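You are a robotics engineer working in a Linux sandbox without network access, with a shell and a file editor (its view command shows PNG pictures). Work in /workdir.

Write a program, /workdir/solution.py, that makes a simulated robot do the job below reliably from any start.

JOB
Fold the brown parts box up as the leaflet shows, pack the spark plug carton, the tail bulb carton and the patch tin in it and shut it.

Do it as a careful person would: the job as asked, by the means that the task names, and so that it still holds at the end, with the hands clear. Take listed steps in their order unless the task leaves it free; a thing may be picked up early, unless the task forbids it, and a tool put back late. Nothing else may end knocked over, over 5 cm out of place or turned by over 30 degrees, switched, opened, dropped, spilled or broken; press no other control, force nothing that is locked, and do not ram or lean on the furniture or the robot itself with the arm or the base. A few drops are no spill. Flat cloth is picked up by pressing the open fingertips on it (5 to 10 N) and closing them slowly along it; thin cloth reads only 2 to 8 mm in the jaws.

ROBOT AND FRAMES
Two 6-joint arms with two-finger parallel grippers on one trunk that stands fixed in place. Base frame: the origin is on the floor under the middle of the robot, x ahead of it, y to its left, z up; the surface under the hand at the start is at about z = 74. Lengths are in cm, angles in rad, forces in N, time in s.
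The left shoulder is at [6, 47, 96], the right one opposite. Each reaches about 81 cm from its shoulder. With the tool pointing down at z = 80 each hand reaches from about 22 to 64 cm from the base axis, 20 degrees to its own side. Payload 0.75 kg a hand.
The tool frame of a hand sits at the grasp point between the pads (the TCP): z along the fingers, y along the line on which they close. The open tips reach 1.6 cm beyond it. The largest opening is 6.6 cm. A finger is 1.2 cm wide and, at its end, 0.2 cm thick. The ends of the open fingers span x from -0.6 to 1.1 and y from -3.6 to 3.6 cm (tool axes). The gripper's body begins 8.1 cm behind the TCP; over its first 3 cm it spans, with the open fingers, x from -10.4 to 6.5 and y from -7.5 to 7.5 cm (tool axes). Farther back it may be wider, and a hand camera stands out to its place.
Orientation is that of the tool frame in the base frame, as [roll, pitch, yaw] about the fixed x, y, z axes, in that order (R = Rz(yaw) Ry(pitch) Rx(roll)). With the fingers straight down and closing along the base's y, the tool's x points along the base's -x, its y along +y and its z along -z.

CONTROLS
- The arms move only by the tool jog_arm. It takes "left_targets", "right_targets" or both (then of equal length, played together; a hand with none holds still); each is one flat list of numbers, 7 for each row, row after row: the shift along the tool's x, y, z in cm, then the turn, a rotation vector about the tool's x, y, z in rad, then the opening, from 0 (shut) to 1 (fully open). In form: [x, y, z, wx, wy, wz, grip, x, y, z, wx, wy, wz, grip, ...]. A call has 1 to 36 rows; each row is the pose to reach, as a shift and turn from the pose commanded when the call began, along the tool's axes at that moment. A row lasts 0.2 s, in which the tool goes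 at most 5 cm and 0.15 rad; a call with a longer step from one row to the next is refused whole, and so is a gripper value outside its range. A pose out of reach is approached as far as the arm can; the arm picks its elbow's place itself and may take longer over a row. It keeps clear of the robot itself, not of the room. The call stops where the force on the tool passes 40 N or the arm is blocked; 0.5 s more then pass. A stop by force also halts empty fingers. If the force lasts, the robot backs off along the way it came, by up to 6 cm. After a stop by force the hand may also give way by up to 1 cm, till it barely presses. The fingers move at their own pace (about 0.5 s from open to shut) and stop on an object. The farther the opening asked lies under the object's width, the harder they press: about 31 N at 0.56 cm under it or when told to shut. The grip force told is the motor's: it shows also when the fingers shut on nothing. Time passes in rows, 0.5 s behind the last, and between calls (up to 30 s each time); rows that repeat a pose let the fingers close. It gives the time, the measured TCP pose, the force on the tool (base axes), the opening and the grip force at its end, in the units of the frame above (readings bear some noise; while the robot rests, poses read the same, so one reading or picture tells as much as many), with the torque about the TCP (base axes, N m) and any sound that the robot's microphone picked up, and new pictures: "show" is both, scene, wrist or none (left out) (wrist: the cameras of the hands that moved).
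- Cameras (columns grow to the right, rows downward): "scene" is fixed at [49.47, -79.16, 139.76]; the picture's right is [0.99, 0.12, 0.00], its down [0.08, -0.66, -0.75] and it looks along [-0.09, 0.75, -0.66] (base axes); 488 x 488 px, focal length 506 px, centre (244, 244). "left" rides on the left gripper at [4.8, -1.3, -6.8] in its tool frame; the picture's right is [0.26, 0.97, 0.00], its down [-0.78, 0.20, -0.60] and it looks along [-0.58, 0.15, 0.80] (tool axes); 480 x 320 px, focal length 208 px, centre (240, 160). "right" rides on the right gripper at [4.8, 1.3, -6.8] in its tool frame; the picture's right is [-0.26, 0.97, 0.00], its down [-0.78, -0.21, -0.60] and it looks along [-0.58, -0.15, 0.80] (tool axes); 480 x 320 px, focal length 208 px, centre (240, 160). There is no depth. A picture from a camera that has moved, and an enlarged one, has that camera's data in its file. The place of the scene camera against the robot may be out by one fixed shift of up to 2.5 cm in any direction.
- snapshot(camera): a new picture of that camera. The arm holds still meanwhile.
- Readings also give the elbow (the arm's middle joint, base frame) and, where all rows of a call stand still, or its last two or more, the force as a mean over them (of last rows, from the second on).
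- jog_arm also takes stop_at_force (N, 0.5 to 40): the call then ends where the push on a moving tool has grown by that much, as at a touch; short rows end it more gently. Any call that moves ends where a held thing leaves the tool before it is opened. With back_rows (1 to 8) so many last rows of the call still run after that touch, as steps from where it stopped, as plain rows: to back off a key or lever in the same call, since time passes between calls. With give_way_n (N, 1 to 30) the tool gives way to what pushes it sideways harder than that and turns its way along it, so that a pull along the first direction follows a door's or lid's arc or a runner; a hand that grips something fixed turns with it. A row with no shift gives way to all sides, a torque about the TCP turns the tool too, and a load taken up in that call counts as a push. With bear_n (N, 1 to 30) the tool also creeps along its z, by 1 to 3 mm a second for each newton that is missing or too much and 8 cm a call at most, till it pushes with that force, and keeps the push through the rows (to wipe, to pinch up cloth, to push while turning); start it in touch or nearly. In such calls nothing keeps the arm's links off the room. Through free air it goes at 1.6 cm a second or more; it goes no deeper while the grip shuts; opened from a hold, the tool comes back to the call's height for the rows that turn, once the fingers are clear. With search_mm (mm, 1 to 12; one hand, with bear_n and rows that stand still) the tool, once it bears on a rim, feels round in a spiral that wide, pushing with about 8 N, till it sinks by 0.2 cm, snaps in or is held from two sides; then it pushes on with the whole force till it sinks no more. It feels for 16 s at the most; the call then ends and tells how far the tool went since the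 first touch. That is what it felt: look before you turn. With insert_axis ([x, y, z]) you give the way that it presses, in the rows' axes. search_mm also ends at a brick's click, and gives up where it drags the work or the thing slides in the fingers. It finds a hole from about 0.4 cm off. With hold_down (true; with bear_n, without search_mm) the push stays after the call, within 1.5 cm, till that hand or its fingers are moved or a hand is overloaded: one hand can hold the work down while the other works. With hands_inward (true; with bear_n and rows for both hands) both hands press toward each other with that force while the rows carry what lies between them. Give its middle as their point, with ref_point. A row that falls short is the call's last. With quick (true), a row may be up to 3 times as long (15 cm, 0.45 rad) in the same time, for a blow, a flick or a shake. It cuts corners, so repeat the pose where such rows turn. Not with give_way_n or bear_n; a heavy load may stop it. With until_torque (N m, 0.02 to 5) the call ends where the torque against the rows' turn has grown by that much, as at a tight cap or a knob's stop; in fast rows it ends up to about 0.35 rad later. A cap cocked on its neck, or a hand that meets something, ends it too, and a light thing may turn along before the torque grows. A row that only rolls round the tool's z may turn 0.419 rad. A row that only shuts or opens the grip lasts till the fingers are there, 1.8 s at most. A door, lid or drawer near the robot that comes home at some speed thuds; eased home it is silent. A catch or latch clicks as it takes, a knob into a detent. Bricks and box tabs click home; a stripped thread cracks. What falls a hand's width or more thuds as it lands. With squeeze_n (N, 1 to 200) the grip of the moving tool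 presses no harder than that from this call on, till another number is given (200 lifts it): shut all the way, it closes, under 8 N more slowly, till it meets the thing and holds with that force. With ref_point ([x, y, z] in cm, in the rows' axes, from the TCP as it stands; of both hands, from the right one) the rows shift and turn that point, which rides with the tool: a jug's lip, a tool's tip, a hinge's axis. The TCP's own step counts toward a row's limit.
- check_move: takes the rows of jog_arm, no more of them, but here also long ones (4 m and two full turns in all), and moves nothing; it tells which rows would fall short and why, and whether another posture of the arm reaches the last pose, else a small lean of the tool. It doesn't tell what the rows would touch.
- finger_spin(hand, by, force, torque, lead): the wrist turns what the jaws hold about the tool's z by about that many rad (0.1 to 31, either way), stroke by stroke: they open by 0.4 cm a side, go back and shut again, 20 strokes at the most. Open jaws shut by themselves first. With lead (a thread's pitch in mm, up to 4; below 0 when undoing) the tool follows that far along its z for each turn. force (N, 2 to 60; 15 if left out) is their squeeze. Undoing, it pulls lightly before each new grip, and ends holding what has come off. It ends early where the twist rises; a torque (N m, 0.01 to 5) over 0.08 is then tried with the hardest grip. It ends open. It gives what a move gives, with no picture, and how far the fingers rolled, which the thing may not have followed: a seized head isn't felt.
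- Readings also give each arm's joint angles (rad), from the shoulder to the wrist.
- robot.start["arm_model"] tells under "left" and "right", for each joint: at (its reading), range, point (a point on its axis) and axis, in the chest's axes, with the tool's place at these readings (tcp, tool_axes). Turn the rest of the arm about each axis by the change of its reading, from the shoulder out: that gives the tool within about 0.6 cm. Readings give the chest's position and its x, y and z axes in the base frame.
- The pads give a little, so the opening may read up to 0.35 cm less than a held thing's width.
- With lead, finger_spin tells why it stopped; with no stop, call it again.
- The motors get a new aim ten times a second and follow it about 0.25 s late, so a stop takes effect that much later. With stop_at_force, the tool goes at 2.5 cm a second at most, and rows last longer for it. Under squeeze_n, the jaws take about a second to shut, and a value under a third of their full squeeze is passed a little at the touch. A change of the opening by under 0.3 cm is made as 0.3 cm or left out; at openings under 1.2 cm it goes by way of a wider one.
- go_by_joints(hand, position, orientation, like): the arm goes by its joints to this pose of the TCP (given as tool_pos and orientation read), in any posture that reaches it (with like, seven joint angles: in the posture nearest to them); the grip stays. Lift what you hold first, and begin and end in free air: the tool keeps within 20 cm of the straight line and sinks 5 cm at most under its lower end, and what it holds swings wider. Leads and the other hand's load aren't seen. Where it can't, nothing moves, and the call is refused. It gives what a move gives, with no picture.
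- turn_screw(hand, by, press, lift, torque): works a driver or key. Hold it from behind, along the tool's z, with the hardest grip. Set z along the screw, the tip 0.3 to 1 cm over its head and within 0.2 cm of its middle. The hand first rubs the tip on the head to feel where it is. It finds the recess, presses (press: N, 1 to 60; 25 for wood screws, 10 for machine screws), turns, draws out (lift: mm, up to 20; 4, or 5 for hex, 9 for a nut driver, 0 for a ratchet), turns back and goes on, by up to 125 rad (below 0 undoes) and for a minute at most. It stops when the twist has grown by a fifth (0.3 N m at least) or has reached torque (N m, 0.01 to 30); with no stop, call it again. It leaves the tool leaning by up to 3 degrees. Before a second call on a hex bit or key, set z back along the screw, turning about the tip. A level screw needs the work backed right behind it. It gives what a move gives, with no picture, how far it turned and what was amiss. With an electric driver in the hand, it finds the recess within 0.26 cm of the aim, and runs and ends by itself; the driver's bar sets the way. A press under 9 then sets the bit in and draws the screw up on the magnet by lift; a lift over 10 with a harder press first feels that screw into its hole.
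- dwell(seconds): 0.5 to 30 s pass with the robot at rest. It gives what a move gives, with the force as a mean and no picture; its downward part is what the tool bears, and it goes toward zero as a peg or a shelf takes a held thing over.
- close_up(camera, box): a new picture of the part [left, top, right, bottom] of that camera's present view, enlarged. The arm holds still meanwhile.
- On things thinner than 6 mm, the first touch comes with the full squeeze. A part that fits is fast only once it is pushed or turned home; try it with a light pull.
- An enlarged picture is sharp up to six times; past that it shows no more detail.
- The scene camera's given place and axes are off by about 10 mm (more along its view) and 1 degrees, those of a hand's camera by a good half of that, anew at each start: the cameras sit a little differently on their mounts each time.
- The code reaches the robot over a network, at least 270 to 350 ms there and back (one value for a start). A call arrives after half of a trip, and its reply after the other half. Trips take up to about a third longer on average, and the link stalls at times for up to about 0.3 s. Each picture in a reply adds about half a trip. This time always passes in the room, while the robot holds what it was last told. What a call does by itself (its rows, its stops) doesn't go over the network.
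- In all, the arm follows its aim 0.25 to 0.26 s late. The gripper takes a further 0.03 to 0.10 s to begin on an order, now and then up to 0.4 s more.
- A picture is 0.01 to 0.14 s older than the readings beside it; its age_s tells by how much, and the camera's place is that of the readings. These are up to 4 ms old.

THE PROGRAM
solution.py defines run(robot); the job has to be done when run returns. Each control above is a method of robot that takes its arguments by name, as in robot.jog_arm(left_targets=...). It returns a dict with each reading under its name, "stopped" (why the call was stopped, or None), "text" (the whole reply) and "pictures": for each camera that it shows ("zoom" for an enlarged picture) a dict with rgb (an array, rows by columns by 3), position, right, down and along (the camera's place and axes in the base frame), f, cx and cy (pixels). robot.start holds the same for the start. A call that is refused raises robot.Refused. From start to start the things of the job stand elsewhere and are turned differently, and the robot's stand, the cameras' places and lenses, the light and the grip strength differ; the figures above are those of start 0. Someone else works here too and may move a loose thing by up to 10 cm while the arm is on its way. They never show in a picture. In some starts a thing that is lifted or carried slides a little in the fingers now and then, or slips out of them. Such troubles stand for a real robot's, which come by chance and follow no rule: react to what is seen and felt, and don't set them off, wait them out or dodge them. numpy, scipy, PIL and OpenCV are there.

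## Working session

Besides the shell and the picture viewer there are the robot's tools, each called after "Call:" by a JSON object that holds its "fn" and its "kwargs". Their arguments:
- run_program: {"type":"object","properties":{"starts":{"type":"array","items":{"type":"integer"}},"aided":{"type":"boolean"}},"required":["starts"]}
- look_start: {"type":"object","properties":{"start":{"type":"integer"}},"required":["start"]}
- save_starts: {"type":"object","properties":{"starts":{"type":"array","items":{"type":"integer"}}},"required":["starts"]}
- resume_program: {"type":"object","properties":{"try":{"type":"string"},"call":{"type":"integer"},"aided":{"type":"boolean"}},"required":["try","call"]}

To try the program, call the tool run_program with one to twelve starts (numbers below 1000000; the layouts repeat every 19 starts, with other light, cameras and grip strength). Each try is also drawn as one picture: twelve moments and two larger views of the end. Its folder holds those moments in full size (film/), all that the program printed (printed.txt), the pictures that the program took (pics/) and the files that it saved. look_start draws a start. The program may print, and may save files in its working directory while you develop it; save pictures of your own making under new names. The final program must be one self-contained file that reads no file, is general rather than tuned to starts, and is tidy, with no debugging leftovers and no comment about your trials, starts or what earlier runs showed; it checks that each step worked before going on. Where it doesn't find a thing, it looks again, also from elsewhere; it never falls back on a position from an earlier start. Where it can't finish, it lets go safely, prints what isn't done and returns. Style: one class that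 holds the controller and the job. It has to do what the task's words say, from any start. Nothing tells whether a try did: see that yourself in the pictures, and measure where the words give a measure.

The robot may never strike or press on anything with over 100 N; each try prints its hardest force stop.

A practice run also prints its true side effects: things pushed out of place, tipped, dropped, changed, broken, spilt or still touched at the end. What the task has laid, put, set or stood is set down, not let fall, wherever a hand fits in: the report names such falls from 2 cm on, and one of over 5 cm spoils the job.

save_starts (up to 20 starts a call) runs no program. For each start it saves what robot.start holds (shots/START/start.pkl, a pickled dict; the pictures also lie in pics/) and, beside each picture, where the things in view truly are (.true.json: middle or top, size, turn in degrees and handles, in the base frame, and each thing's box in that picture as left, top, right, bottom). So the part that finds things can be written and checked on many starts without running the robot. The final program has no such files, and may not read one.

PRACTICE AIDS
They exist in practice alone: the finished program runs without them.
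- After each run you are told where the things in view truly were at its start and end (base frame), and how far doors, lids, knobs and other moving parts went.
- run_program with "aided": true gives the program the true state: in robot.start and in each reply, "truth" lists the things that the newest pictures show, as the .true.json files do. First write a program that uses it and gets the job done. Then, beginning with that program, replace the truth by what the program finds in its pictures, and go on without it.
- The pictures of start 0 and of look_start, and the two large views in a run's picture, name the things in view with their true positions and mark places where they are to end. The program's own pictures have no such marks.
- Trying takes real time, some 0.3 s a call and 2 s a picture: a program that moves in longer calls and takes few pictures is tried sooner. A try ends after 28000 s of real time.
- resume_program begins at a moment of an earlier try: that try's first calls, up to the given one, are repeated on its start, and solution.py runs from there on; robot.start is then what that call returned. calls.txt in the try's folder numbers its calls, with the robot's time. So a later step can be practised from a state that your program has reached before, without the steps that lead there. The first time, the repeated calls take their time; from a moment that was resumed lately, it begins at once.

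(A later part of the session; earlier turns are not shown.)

```bash
cd /workdir; cat src/a_head.py src/g_hand.py
```

```text
"""Folds the parts box as its leaflet shows, packs three things in it and shuts it.

Lengths are in cm and forces in N; angles are in degrees, except joint angles and rotation vectors.
The work frame is the base frame, mirrored in y where needed so that the lid lies towards -y.
The box frame has its origin on the table under the middle of the floor, Y towards the lid, X across.
"""
import re
from collections import namedtuple
from contextlib import suppress
from types import SimpleNamespace as Record

import cv2
import numpy as np
from scipy.spatial.distance import cdist
from scipy.spatial.transform import Rotation

rad, deg, norm = np.radians, np.degrees, np.linalg.norm


def vec(*values):
    return np.array(values, float)


def rotation(vector):
    return cv2.Rodrigues(np.asarray(vector, float))[0]


def turn_between(start, end):
    """The rotation vector from one orientation to another, in the axes of the first."""
    return Rotation.from_matrix(start.T @ end).as_rotvec()


def about_y(angle):
    c, s = np.cos(angle), np.sin(angle)
    return np.array([[c, 0, s], [0, 1, 0], [-s, 0, c]])


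def about_z(angle):
    c, s = np.cos(angle), np.sin(angle)
    return np.array([[c, -s, 0], [s, c, 0], [0, 0, 1]])


def polar(length, angle):
    return length * vec(np.cos(rad(angle)), np.sin(rad(angle)))


def bearing(vector):
    return deg(np.arctan2(vector[1], vector[0]))


def wrapped(angle, period=360):
    return (angle + period / 2) % period - period / 2


UP = vec(0, 0, 1)
TABLE = 74.0
TABLE_FRICTION = .35

# ---------------------------------------------------------------------------------------------- the arms

UPPER_ARM, FOREARM, HAND = vec(5.95, 0, 30), 30.0, 19.97
JOINT_LOW, JOINT_HIGH = vec(-3.05, -1.81, .035, -3.05, -1.83, -3.05), vec(3.05, 1.22, 3.1, 3.05, 2.2, 3.05)
JOINT_STIFFNESS = vec(43, 215, 215, 78, 37, 10.4)            # N m / rad
JOINT_SAG = vec(0, 2.6, 2.0, 5, 3, 0) / 1000                 # rad per N m of the arm's own weight
JOINT_DRAG = vec(1.3, 1, 3, 1.5, 3, 1) / 1000                # rad of lag from friction ...
JOINT_DRAG_LOADED = vec(0, 1.65, 1, 0, 0, 0) / 1000          # ... and its growth per N m of load
OPEN = 6.6
TIP = vec(.35, 0, 1.65)                                      # the end of the shut fingers, in tool axes
HEEL = vec(.85, 0, 1.65)                                     # their lowest corner while the tool leans forwards
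INNER, MIDDLE, OUTER = -1, 0, 1

Way = namedtuple("Way", "pos rot width force", defaults=(None,) * 4)


def links(shoulder, q):
    """The TCP's place and orientation, and the point and axis of each joint."""
    waist = about_z(q[0])
    upper = waist @ about_y(q[1])
    fore = upper @ about_y(q[2])
    rolled = fore @ about_z(q[3])
    tool = rolled @ about_y(q[4]) @ about_z(q[5])
    elbow = shoulder + upper @ UPPER_ARM
    wrist = elbow + fore[:, 2] * FOREARM
    return Record(pos=wrist + tool[:, 2] * HAND, rot=tool, elbow=elbow, wrist=wrist,
                  crook=shoulder + upper[:, 2] * UPPER_ARM[2],
                  points=np.array([shoulder, shoulder, elbow, wrist, wrist, wrist]),
                  axes=np.array([UP, waist[:, 1], waist[:, 1], fore[:, 2], rolled[:, 1], tool[:, 2]]))


def posture(shoulder, pos, rot):
    """The joint angles for a pose of the TCP, or None where it is out of reach."""
    wrist = pos - rot[:, 2] * HAND - shoulder
    upper, crook = norm(UPPER_ARM), np.arctan2(UPPER_ARM[0], UPPER_ARM[2])
    cosine = (wrist @ wrist - upper ** 2 - FOREARM ** 2) / (2 * upper * FOREARM)
    if abs(cosine) > 1:
        return None
    bend = np.arccos(cosine)
    waist = np.arctan2(wrist[1], wrist[0])
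    lean = np.arctan2(norm(wrist[:2]), wrist[2]) - np.arctan2(FOREARM * np.sin(bend), upper + FOREARM * cosine)
    hand = (about_z(waist) @ about_y(lean + bend)).T @ rot
    q = vec(waist, lean - crook, bend + crook, np.arctan2(hand[1, 2], hand[0, 2]),
            np.arccos(np.clip(hand[2, 2], -1, 1)), np.arctan2(hand[2, 1], -hand[2, 0]))
    return q if ((JOINT_LOW < q) & (q < JOINT_HIGH)).all() else None


def at_ease(shoulder, pos, rot):
    """Whether the arm takes a pose with its elbow and its wrist well bent and its wrist not wound up."""
    q = posture(shoulder, pos, rot)
    return q is not None and q[2] > .85 and q[1] < 1.1 and .3 < q[4] < 2 and abs(q[3]) < 1.2 and abs(q[5]) < 2


def own_weight(arm):
    """The torque (N m) that the weight of the arm, given by its links, puts on each joint."""
    masses = ((.48, arm.elbow, 2), (.85, (arm.elbow + arm.wrist) / 2, 3), (.95, arm.wrist + 8 * arm.rot[:, 2], 5))
    return sum(-.0981 * kg * np.cross(arm.axes, place - arm.points)[:, 2] * (np.arange(6) < carriers)
               for kg, place, carriers in masses)


def tool_rot(heading, tilt=0, roll=0):
    """The tool pointing down, leaning by tilt towards the heading, with its jaws across that heading.
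    The roll raises the finger on the left of the heading."""
    return (about_z(rad(heading)) @ rotation([rad(roll), 0, 0]) @ about_y(-rad(tilt)) @ np.diag([-1., 1, -1]))


# ----------------------------------------------------------------------------------------------- the box

BOARD = .3
WALL = 5.1                                                   # from crease to crease
LID = 14.3
FRONT = 7.65                                                 # from the middle to the front and back creases
SIDE = 9.65
RIM_HEIGHT = 5.45
SET = .62                                                    # the part of a bend that a crease keeps
MIDDLE_STATION, LID_STATION, SHUT_STATION = vec(37, 0, 180), vec(43, -2, 180), vec(41, 0, 180)     # poses of the box
SPRUNG = [{"back": back, "lid": lid, "flap": 52} for back, lid in ((50, 35), (58, 44), (72, 52))]  # a lid that has sprung up

Panel = namedtuple("Panel", "parent hinge outward outline")


def blank_panels():
    """The flat blank: each panel with its parent, its crease and its outline, anticlockwise."""
    def whole(*half):
        return [*half, *((-x, y) for x, y in half[::-1])]

    panels = {
        "floor": (None, (0, 0), (0, 1), whole((9.65, -7.65), (9.65, 7.65))),
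        "front": ("floor", (0, -7.65), (0, -1), whole((9.72, -12.85), (9.72, -7.65))),
        "top": ("front", (0, -12.78), (0, -1), whole((9.33, -13.44), (9.33, -12.78))),
        "inner": ("top", (0, -13.44), (0, -1), whole((8.98, -18.35), (9.3, -13.44))),
        "back": ("floor", (0, 7.65), (0, 1), whole((9.62, 7.65), (9.62, 12.75))),
        "lid": ("back", (0, 12.75), (0, 1), whole((9.23, 12.75), (9.23, 27.1))),
        "flap": ("lid", (0, 27.05), (0, 1), whole((8.72, 27.05), (7.57, 31.45))),
    }
    halves = {
        "side": ("floor", (9.65, 0), (1, 0), [(9.65, -7.3), (14.72, -7.3), (14.72, 7.3), (9.65, 7.3)]),
        "front ear": ("side", (0, -7.3), (0, -1),
                      [(9.95, -13.25), (13.5, -13.25), (14.5, -11.25), (14.5, -7.3), (9.95, -7.3)]),
        "back ear": ("side", (0, 7.3), (0, 1), [(9.95, 7.3), (14.5, 7.3), (14.5, 11.25), (13.5, 13.25), (9.95, 13.25)]),
        "wing": ("lid", (9.2, 0), (1, 0), [(9.2, 13.35), (10.6, 13.85), (11.8, 14.95), (12.7, 16.5), (13.47, 18.2),
                                           (13.47, 24.8), (9.2, 26.4)]),
        "tab": ("inner", (0, -18.35), (0, -1), [(3.75, -18.68), (6.8, -18.68), (7, -18.35), (3.58, -18.35)]),
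    }
    for hand, sign in (("near", 1), ("far", -1)):
        for name, (parent, hinge, outward, outline) in halves.items():
            panels[f"{hand} {name}"] = (f"{hand} side" if parent == "side" else parent, vec(*hinge) * (sign, 1),
                                        vec(*outward) * (sign, 1), (np.array(outline) * (sign, 1))[::sign])
    return {name: Panel(parent, vec(*hinge, BOARD / 2), vec(*outward, 0), np.array(outline, float))
            for name, (parent, hinge, outward, outline) in panels.items()}


PANELS = blank_panels()


def panel_frames(pose, folds):
    """Where each panel's flat coordinates lie in the work frame, as rotations and shifts."""
    frames = {None: (about_z(rad(pose[2])), vec(pose[0], pose[1], TABLE))}
    for name, panel in PANELS.items():
        rot, shift = frames[panel.parent]
        fold = rotation(vec(panel.outward[1], -panel.outward[0], 0) * rad(folds[name]))
        frames[name] = (rot @ fold, shift + rot @ (panel.hinge - fold @ panel.hinge))
    return tuple(np.array([frames[name][part] for name in PANELS]) for part in (0, 1))


def rim_samples(spacing=.6):
    """Points along the rim of both faces of each panel: panel index, point, outward direction, rim direction."""
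    samples = []
    for index, panel in enumerate(PANELS.values()):
        for start, end in zip(panel.outline, np.roll(panel.outline, -1, 0)):
            length = norm(end - start)
            along = (end - start) / length
            for distance in np.linspace(.35, length - .35, int(length / spacing)) if length > 1.2 else ():
                samples += [(index, vec(*(start + along * distance), face), vec(along[1], -along[0], 0), vec(*along, 0))
                            for face in (0, BOARD)]
    return Record(**dict(zip(("panel", "point", "outward", "along"), map(np.array, zip(*samples)))))


RIM = rim_samples()


def carried(way, start, end):
    """Where a way comes to if it rides with the box from one pose to another."""
    turn = about_z(rad(end[2] - start[2]))
    return Way(vec(*end[:2], 0) + turn @ (way.pos - vec(*start[:2], 0)), turn @ way.rot)


def on_lid(back, lid, along=LID, flap=0, down=0, out=0):
    """(Y, z) of a point that lies along the lid, down the flap, and out from the panel's middle plane."""
    last = back + lid + (flap if down else 0)
    return vec(FRONT, BOARD / 2) + polar(WALL, back) + polar(along, back + lid) + polar(down, last) + polar(out, last - 90)

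    # ------------------------------------------------------------------------------- holding and moving

    def hold(self, arm, x, y, rot, press=10, toe=TIP, z=BOARD, width=0):
        """Presses the fingertips down on the box at a point of its frame."""
        self.travel(arm, self.way(arm, (x, y, 8), rot, width, toe=toe))
        self.move(arm, self.way(arm, (x, y, z + 1), rot, toe=toe))
        self.settle(arm)
        self.move(arm, *(self.way(arm, (x, y, z), rot, force=(0, 0, -push), toe=toe) for push in (0, press)),
                  step=.5, rest=2)

    def lift_off(self, arm, height=8):
        self.move(arm, Way(force=np.zeros(3)), Way(arm.aim.pos + height * UP))

    def let_go(self, arm, width=2.5, back=5):
        self.move(arm, Way(width=width, force=np.zeros(3)), rest=2)
        self.move(arm, Way(arm.aim.pos - back * arm.aim.rot[:, 2]))

    def withdraw(self):
        """Lets go of the box and takes both hands away from it."""
        for arm in self.arms:
            with suppress(Miss, self.robot.Refused):
                if arm.aim.pos[2] < TABLE + 22:
                    self.let_go(arm, min(OPEN, self.opening(arm) + 1.5), 6)
            with suppress(Miss, self.robot.Refused):
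                self.park(arm, 20)

    def drag_flat(self, path, press=6):
        """Draws the box, with its lid laid out flat, along a path of poses under two pressing fingertips."""
        plans = []
        for arm, y in zip(self.arms, (-1, 22)):
            x = min(range(-4, 5, 2), key=lambda x: abs(self.from_box(x, y, 0)[0] - 38))
            points = [carried(Way(self.from_box(x, y, BOARD), np.eye(3)), self.pose, pose).pos for pose in path]
            rot = self.leaning(arm, points, 0)
            self.hold(arm, x, y, rot, press, HEEL)
            plans.append([Way(end - rot @ HEEL, force=press * (TABLE_FRICTION * (end - start) / norm(end - start) - UP))
                          for start, end in zip(points, points[1:])])
        self.move_both(plans, step=5, rest=3)
        self.move_both([[Way(force=-press * UP), Way(force=np.zeros(3)), Way(arm.aim.pos + 10 * UP, width=OPEN)]
                        for arm in self.arms])

    def drag_by_wall(self, path):
        """Draws the box along a path of poses by its locked front wall."""
        arm = self.front_arm
        self.park(self.lid_arm)
        for tilt in range(8, 49, 5):
            rot = tool_rot(self.pose[2] + 180, tilt)
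            ways = [carried(self.way(arm, (0, -7.3, 3.4), rot), self.pose, pose) for pose in path]
            if all(at_ease(arm.shoulder, way.pos + up * UP, way.rot) for way in ways for up in (0, 6)):
                break
        self.travel(arm, self.way(arm, (0, -7.3, 8), rot, 4))
        self.settle(arm)
        self.move(arm, ways[0])
        self.move(arm, Way(width=0), rest=2, squeeze_n=12)
        self.move(arm, *ways[1:], step=1.5, turn=.06, rest=2)
        self.let_go(arm, 3, 7)

    def drag(self, goal):
        """Brings the box to a pose."""
        for _ in range(5):
            change = vec(*(goal - self.pose)[:2], wrapped(goal[2] - self.pose[2]))
            if norm(change[:2]) < 1.5 and abs(change[2]) < 4:
                return
            path = self.pose + np.outer(np.linspace(0, 1, 9), change)
            (self.drag_by_wall if self.locked else self.drag_flat)(path)
            self.pose = path[-1]
            self.look(self.front_arm)
        raise Miss("the box could not be drawn into place")

    # ------------------------------------------------------------------------------ working on one crease

    def crease_plane(self, arm, name, hinge, outward, heading, tilt=8, length=0):
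        """The upright plane across a panel's crease in which a hand works, leaning by the tilt towards the heading.
        The hinge and both directions are given in the box frame."""
        return Record(arm=arm, name=name, hinge=vec(*hinge, 0), outward=vec(*polar(1, outward), 0), heading=heading,
                      sense=np.sign(wrapped(outward - heading)), tilt=tilt, length=length)

    def in_plane(self, plane, toe, out, up, roll, span, press=0, push=0, width=None):
        """The way that puts a toe (INNER, OUTER or their MIDDLE) out from the crease and up from the table.
        The roll raises the outer finger; the toes lie a span apart, which is also asked of the jaws unless a width is.
        The hand presses downwards and pushes inwards."""
        return self.way(plane.arm, plane.hinge + plane.outward * out + UP * up,
                        tool_rot(self.pose[2] + plane.heading, plane.tilt, roll * plane.sense),
                        span if width is None else width, -press * UP - push * plane.outward,
                        vec(.85 if plane.tilt > 0 else -.15, toe * plane.sense * span / 2, TIP[2]))

    def work(self, plane, toe, *rows, **options):
        self.move(plane.arm, *(self.in_plane(plane, toe, *row) for row in rows), **options)

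    def toe_at(self, plane, toe):
        """Where a toe is: out from the crease and up from the table."""
        arm, now = plane.arm, self.measured(plane.arm)
        offset = self.to_box(now.pos + now.rot @ vec(arm.toe[0], toe * plane.sense * self.opening(arm) / 2, TIP[2]))
        return vec((offset - plane.hinge) @ plane.outward, offset[2] - plane.hinge[2])

    def outer_share(self, plane):
        """The part of the push on the table that the outer toe bears."""
        arm = plane.arm
        torque = vec(*self.reply[arm.name + "_ft_torque"]) * self.mirror * self.mirror[1]
        torque = 100 * torque @ self.box_rot() @ np.cross(plane.outward, UP)
        return .5 + torque / max(self.reply[arm.name + "_force"][2], 5) / max(self.opening(arm), 3)

    def straddle(self, plane, press):
        """Presses the inner toe on the board inside a crease and brings the outer finger against the panel's edge."""
        edge = polar(plane.length, self.folds[plane.name])
        middle, roll = max(edge[0] + .4 + edge[1] / 8, OPEN + .2 - plane.length) - OPEN / 2, -deg(BOARD / OPEN)
        self.work(plane, MIDDLE, (middle, edge[1] + 1.2, roll, OPEN))
        self.settle(plane.arm)
        self.work(plane, MIDDLE, *((middle, up, roll, OPEN) for up in (1, .5, .15)), (middle, .15, roll, OPEN, press),
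                  step=1.2, rest=2)
        if edge[1] < .6:
            for _ in range(5):
                share = self.outer_share(plane)
                if .15 < share < .6:
                    break
                roll += -.8 if share <= .15 else .5
                self.work(plane, MIDDLE, (middle, .15, roll, OPEN, press), rest=2)
            plane.hinge[2] += self.toe_at(plane, OUTER)[1] + .08
            self.work(plane, MIDDLE, (middle + .1, .15, roll, OPEN - .7, press), rest=3, squeeze_n=15)
        else:
            self.work(plane, INNER, (middle - OPEN / 2, BOARD, 0, OPEN - .9, press), rest=3, squeeze_n=12)
        return edge[1]

    def bend(self, plane, goal, top=38, squeeze=12, press=20):
        """Bends a panel towards the goal and returns the angle that it should have reached. The hand rolls about its
        inner toe while the outer finger takes the edge along; a panel that stands steeply enough is then pushed on
        by closing the jaws."""
        high = self.straddle(plane, press)
        out, length = self.toe_at(plane, INNER)[0], plane.length

        def row(roll, angle, bite):
            slant = rad(angle - roll)
            span = (length * np.cos(slant) + .15 - out * np.cos(rad(roll)) if angle - roll < 90
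                    else (.15 - out * np.sin(rad(angle))) / np.sin(slant))
            return out, BOARD, roll, min(OPEN, span - min(bite, 0)), press * (1 - roll / 240), 0, span - bite

        path = [(roll, roll + deg(np.arcsin(min(.9, (high - out * np.sin(rad(roll))) / length))), .8)
                for roll in np.linspace(0, top, 13)]
        if path[-1][1] > top + 55 and goal > top + 80:
            most = top + deg(np.arccos((.35 + out * np.cos(rad(top))) / length))
            path += [(top, angle, .1) for angle in np.linspace(top + 80, min(goal, most), 6)]
        path = [point for point in path if point[1] <= goal]
        self.work(plane, INNER, *(row(*point) for point in path), turn=.06, rest=2, squeeze_n=squeeze)
        self.call("dwell", seconds=4)
        press /= 2
        self.work(plane, INNER, *(row(roll, angle, -.5) for roll, angle, _ in path[::-1]), (out, BOARD, 0, OPEN, press),
                  (out, BOARD, 0, OPEN), (out, 1, 0, OPEN), (out, 8, 0, OPEN))
        return path[-1][1]

    def crease(self, plane, station, least, goal, guesses=({},), **options):
        """Bends a panel again and again, with the box at a station, until it stands at the least angle by itself."""
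        reached, most = 0, goal + 10
        for _ in range(12):
            self.drag(station)
            self.park(self.other(plane.arm))
            self.travel(plane.arm, self.in_plane(plane, MIDDLE, 2, 8, 0, OPEN), 7.5)
            if self.look(plane.arm, plane.name, guesses) > 2:
                continue
            lack = least - self.folds[plane.name]
            if lack <= 0:
                return
            if reached > goal - 3:
                goal = min(most, goal + (lack + 1.5) / SET)
            reached = self.bend(plane, goal, **options)
        raise Miss(f"the {plane.name} does not stay up")

    def pinching(self, arm):
        return .12 < self.opening(arm) < .6
```

```bash
cd /workdir; cat src/c_motion.py src/f_look.py
```

```text
class BoxJob:
    """Drives the two arms through the job."""

    def __init__(self, robot):
        self.robot, self.reply = robot, robot.start
        self.clicks = 0
        self.scene_error = np.zeros(6)
        self.scene_picture = robot.start["pictures"].get("scene")
        self.pose, self.folds = vec(43, 5, 180), dict.fromkeys(PANELS, 0.0)
        self.places, self.done, self.locked = {}, set(), False
        self.take_arms(mirrored=False)

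    # ------------------------------------------------------------------------------------------ readings

    def take_arms(self, mirrored):
        """Assigns the arm on the side of the box's front wall and the arm on the side of its lid."""
        self.mirror = vec(1, -1 if mirrored else 1, 1)
        self.arms = self.front_arm, self.lid_arm = [
            Record(name=name, side=side, shoulder=vec(6, 47 * side, 96), offsets=np.zeros(6), eye=np.zeros(6),
                   trim=np.zeros(6), heading=np.zeros(6), toe=TIP, width=OPEN)
            for name, side in zip(("right", "left") if mirrored else ("left", "right"), (1, -1))]
        for arm in self.arms:
            self.resync(arm)
            self.aim_at_rest(arm)

    def call(self, control, **arguments):
        reply = getattr(self.robot, control)(**arguments)
        if "left_joint angles" in reply:
            self.reply = reply
        self.clicks += sum(line.count("click") for line in reply["text"].splitlines() if "heard" in line)
        return reply

    def joints(self, arm):
        """The joint angles as read."""
        angles = vec(*self.reply[arm.name + "_joint angles"])[[0, 1, 3, 4, 5, 6]]
        return angles * (vec(-1, 1, 1, -1, 1, -1) if arm.side > 0 else 1)

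    def measured(self, arm):
        return links(arm.shoulder, self.joints(arm) + arm.offsets)

    def opening(self, arm):
        return self.reply[arm.name + "_width"]

    def other(self, arm):
        return self.lid_arm if arm is self.front_arm else self.front_arm

    def box_rot(self):
        return about_z(rad(self.pose[2]))

    def from_box(self, *point):
        return vec(*self.pose[:2], TABLE) + self.box_rot() @ point

    def to_box(self, point):
        return (point - vec(*self.pose[:2], TABLE)) @ self.box_rot()

    # -------------------------------------------------------------------------------------------- motion

    def resync(self, arm):
        """Takes the pose that the arm rests in as the one it was last told."""
        q = self.joints(arm)
        told = links(arm.shoulder, q - JOINT_SAG * own_weight(links(arm.shoulder, q)))
        arm.told = Way(*shifted((told.pos, told.rot), arm.trim), arm.width)

    def aim_at_rest(self, arm):
        now = self.measured(arm)
        arm.aim, arm.last = Way(now.pos, now.rot, arm.width, np.zeros(3)), self.joints(arm) + arm.offsets

    def command(self, arm, q, force, width):
        """The pose to tell so that the soft arm comes to the posture q and pushes with the force."""
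        now = links(arm.shoulder, q)
        weight = own_weight(now)
        push = np.cross(now.axes, now.pos + now.rot @ arm.toe - now.points) @ force / 100
        q = q + push / JOINT_STIFFNESS
        arm.heading, arm.last = np.clip(arm.heading + (q - arm.last) / .002, -1, 1), q
        drag = arm.heading * (JOINT_DRAG + JOINT_DRAG_LOADED * abs(weight - push))
        told = links(arm.shoulder, q - arm.offsets + drag - JOINT_SAG * weight)
        return Way(*shifted((told.pos, told.rot), arm.trim), width)

    def rows(self, arm, ways, step, turn):
        """Commands that lead through the ways, in steps of at most step (cm) and turn (rad)."""
        start, path = arm.aim, []
        for way in ways:
            end = Way(*(old if new is None else new for old, new in zip(start, way)))
            spin = turn_between(start.rot, end.rot)
            count = max(norm(end.pos - start.pos) / step, norm(spin) / turn, norm(end.force - start.force) / 4)
            for part in np.linspace(0, 1, max(1, int(np.ceil(count))) + 1)[1:]:
                q = posture(arm.shoulder, start.pos + (end.pos - start.pos) * part, start.rot @ rotation(spin * part))
                if q is None:
                    raise Miss("a place is out of reach")
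                path.append((q, start.force + (end.force - start.force) * part, end.width))
            start = end
        arm.aim = start
        return [self.command(arm, *point) for point in path]

    def send(self, plans, rest=1, **options):
        """Plays the commands of one or both arms, given as pairs of arm and rows."""
        arms = [arm for arm, _ in plans]
        queue = [[rows[min(index, len(rows) - 1)] for _, rows in plans]
                 for index in range(max(len(rows) for _, rows in plans) + rest)]
        while queue:
            path, last = [], [arm.told for arm in arms]
            while queue and len(path) < 36:
                spins = [turn_between(old.rot, new.rot) for old, new in zip(last, queue[0])]
                parts = int(max(max(norm(new.pos - old.pos) / 4.5, norm(spin) / .145)
                                for old, new, spin in zip(last, queue[0], spins))) + 1
                last = queue.pop(0) if parts == 1 else [
                    Way(old.pos + (new.pos - old.pos) / parts, old.rot @ rotation(spin / parts), old.width)
                    for old, new, spin in zip(last, queue[0], spins)]
                path.append(last)
            for arm, rows in zip(arms, zip(*path)):
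                options[arm.name + "_targets"] = [float(value) for row in rows for value in (
                    *((row.pos - arm.told.pos) @ arm.told.rot * self.mirror),
                    *(turn_between(arm.told.rot, row.rot) * self.mirror * self.mirror[1]),
                    np.clip(row.width / OPEN, 0, 1))]
                arm.told, arm.width = rows[-1], rows[-1].width
            stopped = self.call("jog_arm", **options)["stopped"]
            if stopped:
                for arm in arms:
                    self.resync(arm)
                if "held thing" not in stopped:
                    for arm in arms:
                        self.aim_at_rest(arm)
                    raise Miss("the hand was stopped")
                queue[:0] = path[int(re.search(r"row (\d+)", stopped).group(1)) - 1:]

    def move(self, arm, *ways, step=2.5, turn=.11, **options):
        self.send([(arm, self.rows(arm, ways, step, turn))], **options)

    def move_both(self, ways, step=2.5, turn=.11, **options):
        self.send([(arm, self.rows(arm, own, step, turn)) for arm, own in zip(self.arms, ways)], **options)

    def settle(self, arm):
        """Trims away what the arm, in free air, still lacks of its aim."""
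        for _ in range(2):
            now = self.measured(arm)
            error = np.r_[arm.aim.pos - now.pos, now.rot @ turn_between(now.rot, arm.aim.rot)]
            if norm(error[:3]) < .15 and norm(error[3:]) < .012:
                return
            arm.trim += error * vec(.75, .75, .75, .5, .5, .5)
            q = posture(arm.shoulder, arm.aim.pos, arm.aim.rot)
            arm.last = q - .75 * (q - self.joints(arm) - arm.offsets)
            self.send([(arm, [self.command(arm, q, np.zeros(3), arm.width)])])

    def swing(self, arm, way, height):
        """Ways that rise to a height over the table, swing by the joints, clear of the box, and sink to the way's end."""
        rim = placed(panel_frames(self.pose, self.folds), RIM.panel, RIM.point)

        def raised(pos, level):
            slope = rim[:, 2] + 2.8 - 1.2 * (norm(rim[:, :2] - pos[:2], axis=1) - 7).clip(0)
            return vec(*pos[:2], max(pos[2], level, slope.max() + TIP[2]))

        ends = [Way(raised(end.pos, TABLE + height + TIP[2]), end.rot) for end in (arm.aim, way)]
        first, last = (posture(arm.shoulder, end.pos, end.rot) for end in ends)
        if first is None or last is None:
            raise Miss("a place is out of reach")
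        fine = [links(arm.shoulder, q) for q in np.linspace(first, last, 61)]
        fine = [Way(raised(now.pos, TABLE + height + TIP[2]), now.rot, way.width) for now in fine]
        effort = np.cumsum([0] + [max(norm(b.pos - a.pos) / 3.2, norm(turn_between(a.rot, b.rot)) / .12)
                                  for a, b in zip(fine, fine[1:])])
        picks = np.searchsorted(effort, np.linspace(0, effort[-1], int(effort[-1]) + 2)[1:-1])
        return [Way(force=np.zeros(3)), ends[0], *(fine[pick] for pick in picks), ends[1], way]

    def travel(self, arm, way, height=9.0):
        self.move(arm, *self.swing(arm, way, height), step=4, turn=.14)

    def rest_way(self, arm, higher=0):
        return Way(vec(27, 46 * arm.side, 98 + higher), tool_rot(0, 10), OPEN)

    def park(self, arm, height=9.0):
        if norm(arm.aim.pos - self.rest_way(arm).pos) > 1:
            self.travel(arm, self.rest_way(arm), height)

    def way(self, arm, point, rot, width=None, force=(0, 0, 0), toe=TIP):
        """The way that brings a point of the tool to a point of the box frame, pushing with a force in its axes."""
        arm.toe = toe
        return Way(self.from_box(*point) - rot @ toe, rot, width, self.box_rot() @ force)

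    def leaning(self, arm, points, heading=None):
        """The most upright orientation, leaning away from the shoulder, in which the arm reaches points with ease."""
        away = bearing(np.mean(points, 0) - arm.shoulder)
        heading = away if heading is None else heading
        for lean in range(8, 50, 4):
            rot = tool_rot(heading, *polar(lean, away - heading))
            if all(at_ease(arm.shoulder, point - rot @ TIP, rot) for point in points):
                return rot
        raise Miss("a place is out of reach")

    # ------------------------------------------------------------------------------------ finding the box

    def fit_box(self, views, pose, folds, sought=None):
        """Fits the box to views, starting from a pose and folds; the sought fold may stand at any angle."""
        cameras = [vec(.04, .04, .04, .002, .002, .002) if view.arm else vec(.2, .2, .2, .001, .001, .001) for view in views]

        def fitted(pose, folds, *reaches):
            loose = {name: 6.0 for name, panel in PANELS.items()
                     if name == sought or folds[name] > 3 or (name.endswith("ear") and folds[panel.parent] > 60)}
            return align(views, pose, folds, (vec(2, 2, 5), loose, cameras), reaches)

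        fit = fitted(pose, folds, 1.4, .8, .4, .25)
        if sought:
            folds = max(({**fit.folds, sought: angle} for angle in range(-36 if sought.endswith("ear") else 0, 113, 4)),
                        key=lambda folds: support(views, fit.cameras, fit.pose, folds))
            fit = fitted(fit.pose, folds, .8, .4, .25)
        fit.support = support(views, fit.cameras, fit.pose, fit.folds)
        return fit

    def look(self, arm=None, sought=None, guesses=({},)):
        """Finds the box anew, with the scene camera and with a hand's camera, and tells how far it has moved.
        The guesses are the ways in which its folds may have changed."""
        views = [self.scene_view(self.from_box(0, 5, 3))] + [self.hand_view(arm) for arm in [arm] if arm]
        guesses = [{**self.folds, **guess} for guess in guesses]
        fit = max((self.fit_box(views, self.pose, folds, sought) for folds in guesses), key=lambda fit: fit.support)
        if fit.share < .75:
            wide = views + [self.scene_view(), *(self.hand_view(other) for other in self.arms if other is not arm)]
            poses = [search(wide, self.pose, folds, 12, 30) for folds in guesses]
            views[0] = self.scene_view(vec(*poses[0][:2], TABLE + 3), 34)
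            fit = max((self.fit_box(views, pose, folds, sought) for pose, folds in [(fit.pose, fit.folds), *zip(poses, guesses)]),
                      key=lambda fit: fit.support)
        if fit.share < .5:
            raise Miss("the box is not seen")
        moved = norm(fit.pose[:2] - self.pose[:2]) + 10 * abs(rad(fit.pose[2] - self.pose[2]))
        self.pose, self.folds = fit.pose, fit.folds
        return moved

    # --------------------------------------------------------------------------------- finding the things

    def spot(self, name, view, floor=0.0, worst=.36):
        """The pose of a thing in a view, or None."""
        misfit, place = min(fit_thing(view, THINGS[name], floor), key=lambda fit: fit[0], default=(worst, None))
        return place if misfit < worst else None

    def survey(self):
        """Views of the table, first as the arms stand and then from other places."""
        yield self.scene_view()
        for x, y, heading in ((27, 46, 0), (30, 25, 0), (38, 35, -35), (30, 30, 40)):
            for arm in self.arms:
                self.travel(arm, Way(vec(x, y * arm.side, 98), tool_rot(heading * arm.side, 5), OPEN), 20)
                yield self.hand_view(arm)
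            yield self.scene_view()

    def locate(self, *names):
        """Looks for things until each of them has been seen."""
        missing = [name for name in names if self.places.get(name) is None]
        if missing:
            for view in self.survey():
                self.places.update({name: self.spot(name, view, worst=.3) for name in missing})
                missing = [name for name in missing if self.places[name] is None]
                if not missing:
                    break
            else:
                raise Miss(f"the {missing[0]} was not found")
            for arm in self.arms:
                self.park(arm, 20)

    # --------------------------------------------------------------------------------- carrying the things

    def plan_carry(self, name, goals, most_roll):
        """The arm, the grasp and the set-down that take a thing to one of the goals (x, y, floor, heading)."""
        place = self.places[name]
        arm = self.front_arm if place[1] > 0 else self.lid_arm
        rolls = sorted(range(-most_roll, most_roll + 1, 6), key=abs)
        for roll in rolls:
            for x, y, floor, heading in goals:
                for tilt in (10, 5, 15, 0, 20, 25, -5, 30, -10):
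                    for start, end in ((a, b) for a in (place[2], place[2] + 180) for b in (heading, heading + 180)):
                        ends = [Way(vec(*where, TABLE + low + GRIP_HEIGHT) - rot @ TIP, rot) for where, low, rot in (
                            (place[:2], 0, tool_rot(start, tilt, roll)), ((x, y), floor, tool_rot(end, tilt, roll)))]
                        if all(at_ease(arm.shoulder, way.pos + up * UP, way.rot) for way in ends for up in (0, 7)):
                            return Record(arm=arm, grasp=ends[0], goal=ends[1])
        return None

    def approach(self, name, goals, most_roll):
        """Brings a hand over a thing and sees that it still lies there. Returns the plan to carry it, or None."""
        for _ in range(4):
            self.locate(name)
            expected, plan = self.places[name], self.plan_carry(name, goals, most_roll)
            if plan is None:
                return None
            arm = plan.arm
            self.park(self.other(arm))
            self.travel(arm, Way(plan.grasp.pos + 7 * UP, plan.grasp.rot, OPEN))
            self.settle(arm)
            place = self.places[name] = self.spot(name, self.hand_view(arm))
            if place is not None and norm(place[:2] - expected[:2]) < 2 and abs(wrapped(place[2] - expected[2], 180)) < 20:
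                plan = self.plan_carry(name, goals, most_roll)
                if plan and plan.arm is arm and norm(turn_between(arm.aim.rot, plan.grasp.rot)) < .5:
                    return plan
        return None

    def carry(self, name, goals, most_roll=0, into_box=False):
        """Picks a thing up and sets it down at one of the goals. Tells whether it got there in the fingers."""
        plan = self.approach(name, goals, most_roll)
        if plan is None:
            return False
        arm, goal, breadth = plan.arm, plan.goal, THINGS[name].size[1]

        def held():
            return abs(self.opening(arm) - breadth) < .6

        def hover(way, height):
            self.move(arm, *self.swing(arm, Way(way.pos + height * UP, way.rot), CARRY_HEIGHT + GRIP_HEIGHT))

        def set_down(way, height):
            self.move(arm, Way(way.pos + height * UP, way.rot))
            self.settle(arm)
            self.move(arm, Way(way.pos + UP), Way(way.pos - .1 * UP), step=.8, rest=2)
            if held():
                self.places[name] = vec(*(way.pos + way.rot @ TIP)[:2], bearing(way.rot[:, 1]) + 90)

        self.move(arm, Way(plan.grasp.pos + 2.6 * UP, plan.grasp.rot, min(OPEN, breadth + 2.6)))
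        self.settle(arm)
        self.move(arm, plan.grasp, step=1)
        self.move(arm, Way(width=0), rest=3, squeeze_n=7)
        self.places[name], height = None, 6.7 if into_box else CARRY_HEIGHT
        try:
            if held():
                hover(goal, height)
            if held() and into_box:
                before = self.pose
                self.look(arm)
                goal = carried(goal, before, self.pose)
            if held():
                set_down(goal, height)
        except Miss:
            hover(plan.grasp, CARRY_HEIGHT)
            set_down(plan.grasp, CARRY_HEIGHT)
            raise
        finally:
            self.move(arm, Way(width=breadth + .9), rest=3)
            self.move(arm, Way(vec(*arm.aim.pos[:2], max(arm.aim.pos[2], TABLE + 11))), step=1.5)
        return self.places[name] is not None

    def put_aside(self, name):
        """Takes a thing to a free spot beside the place where the box is folded."""
        for _ in range(4):
            self.locate(name)
            side = np.sign(self.places[name][1])
            others = [place for other, place in self.places.items() if other != name and place is not None]
            spots = [vec(x, y * side) for y in (47, 50, 44) for x in (44, 50, 38, 54, 35)]
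            goals = [(*spot, 0, 0) for spot in spots if all(norm(spot - place[:2]) > 9.5 for place in others)]
            if self.carry(name, goals, most_roll=30):
                return
        raise Miss(f"the {name} could not be put aside")

    def clear_table(self):
        self.locate(*THINGS)
        for name in sorted(THINGS, key=lambda name: -abs(self.places[name][1])):
            self.locate(name)
            if -40 < self.places[name][1] < 42:
                self.put_aside(name)
```

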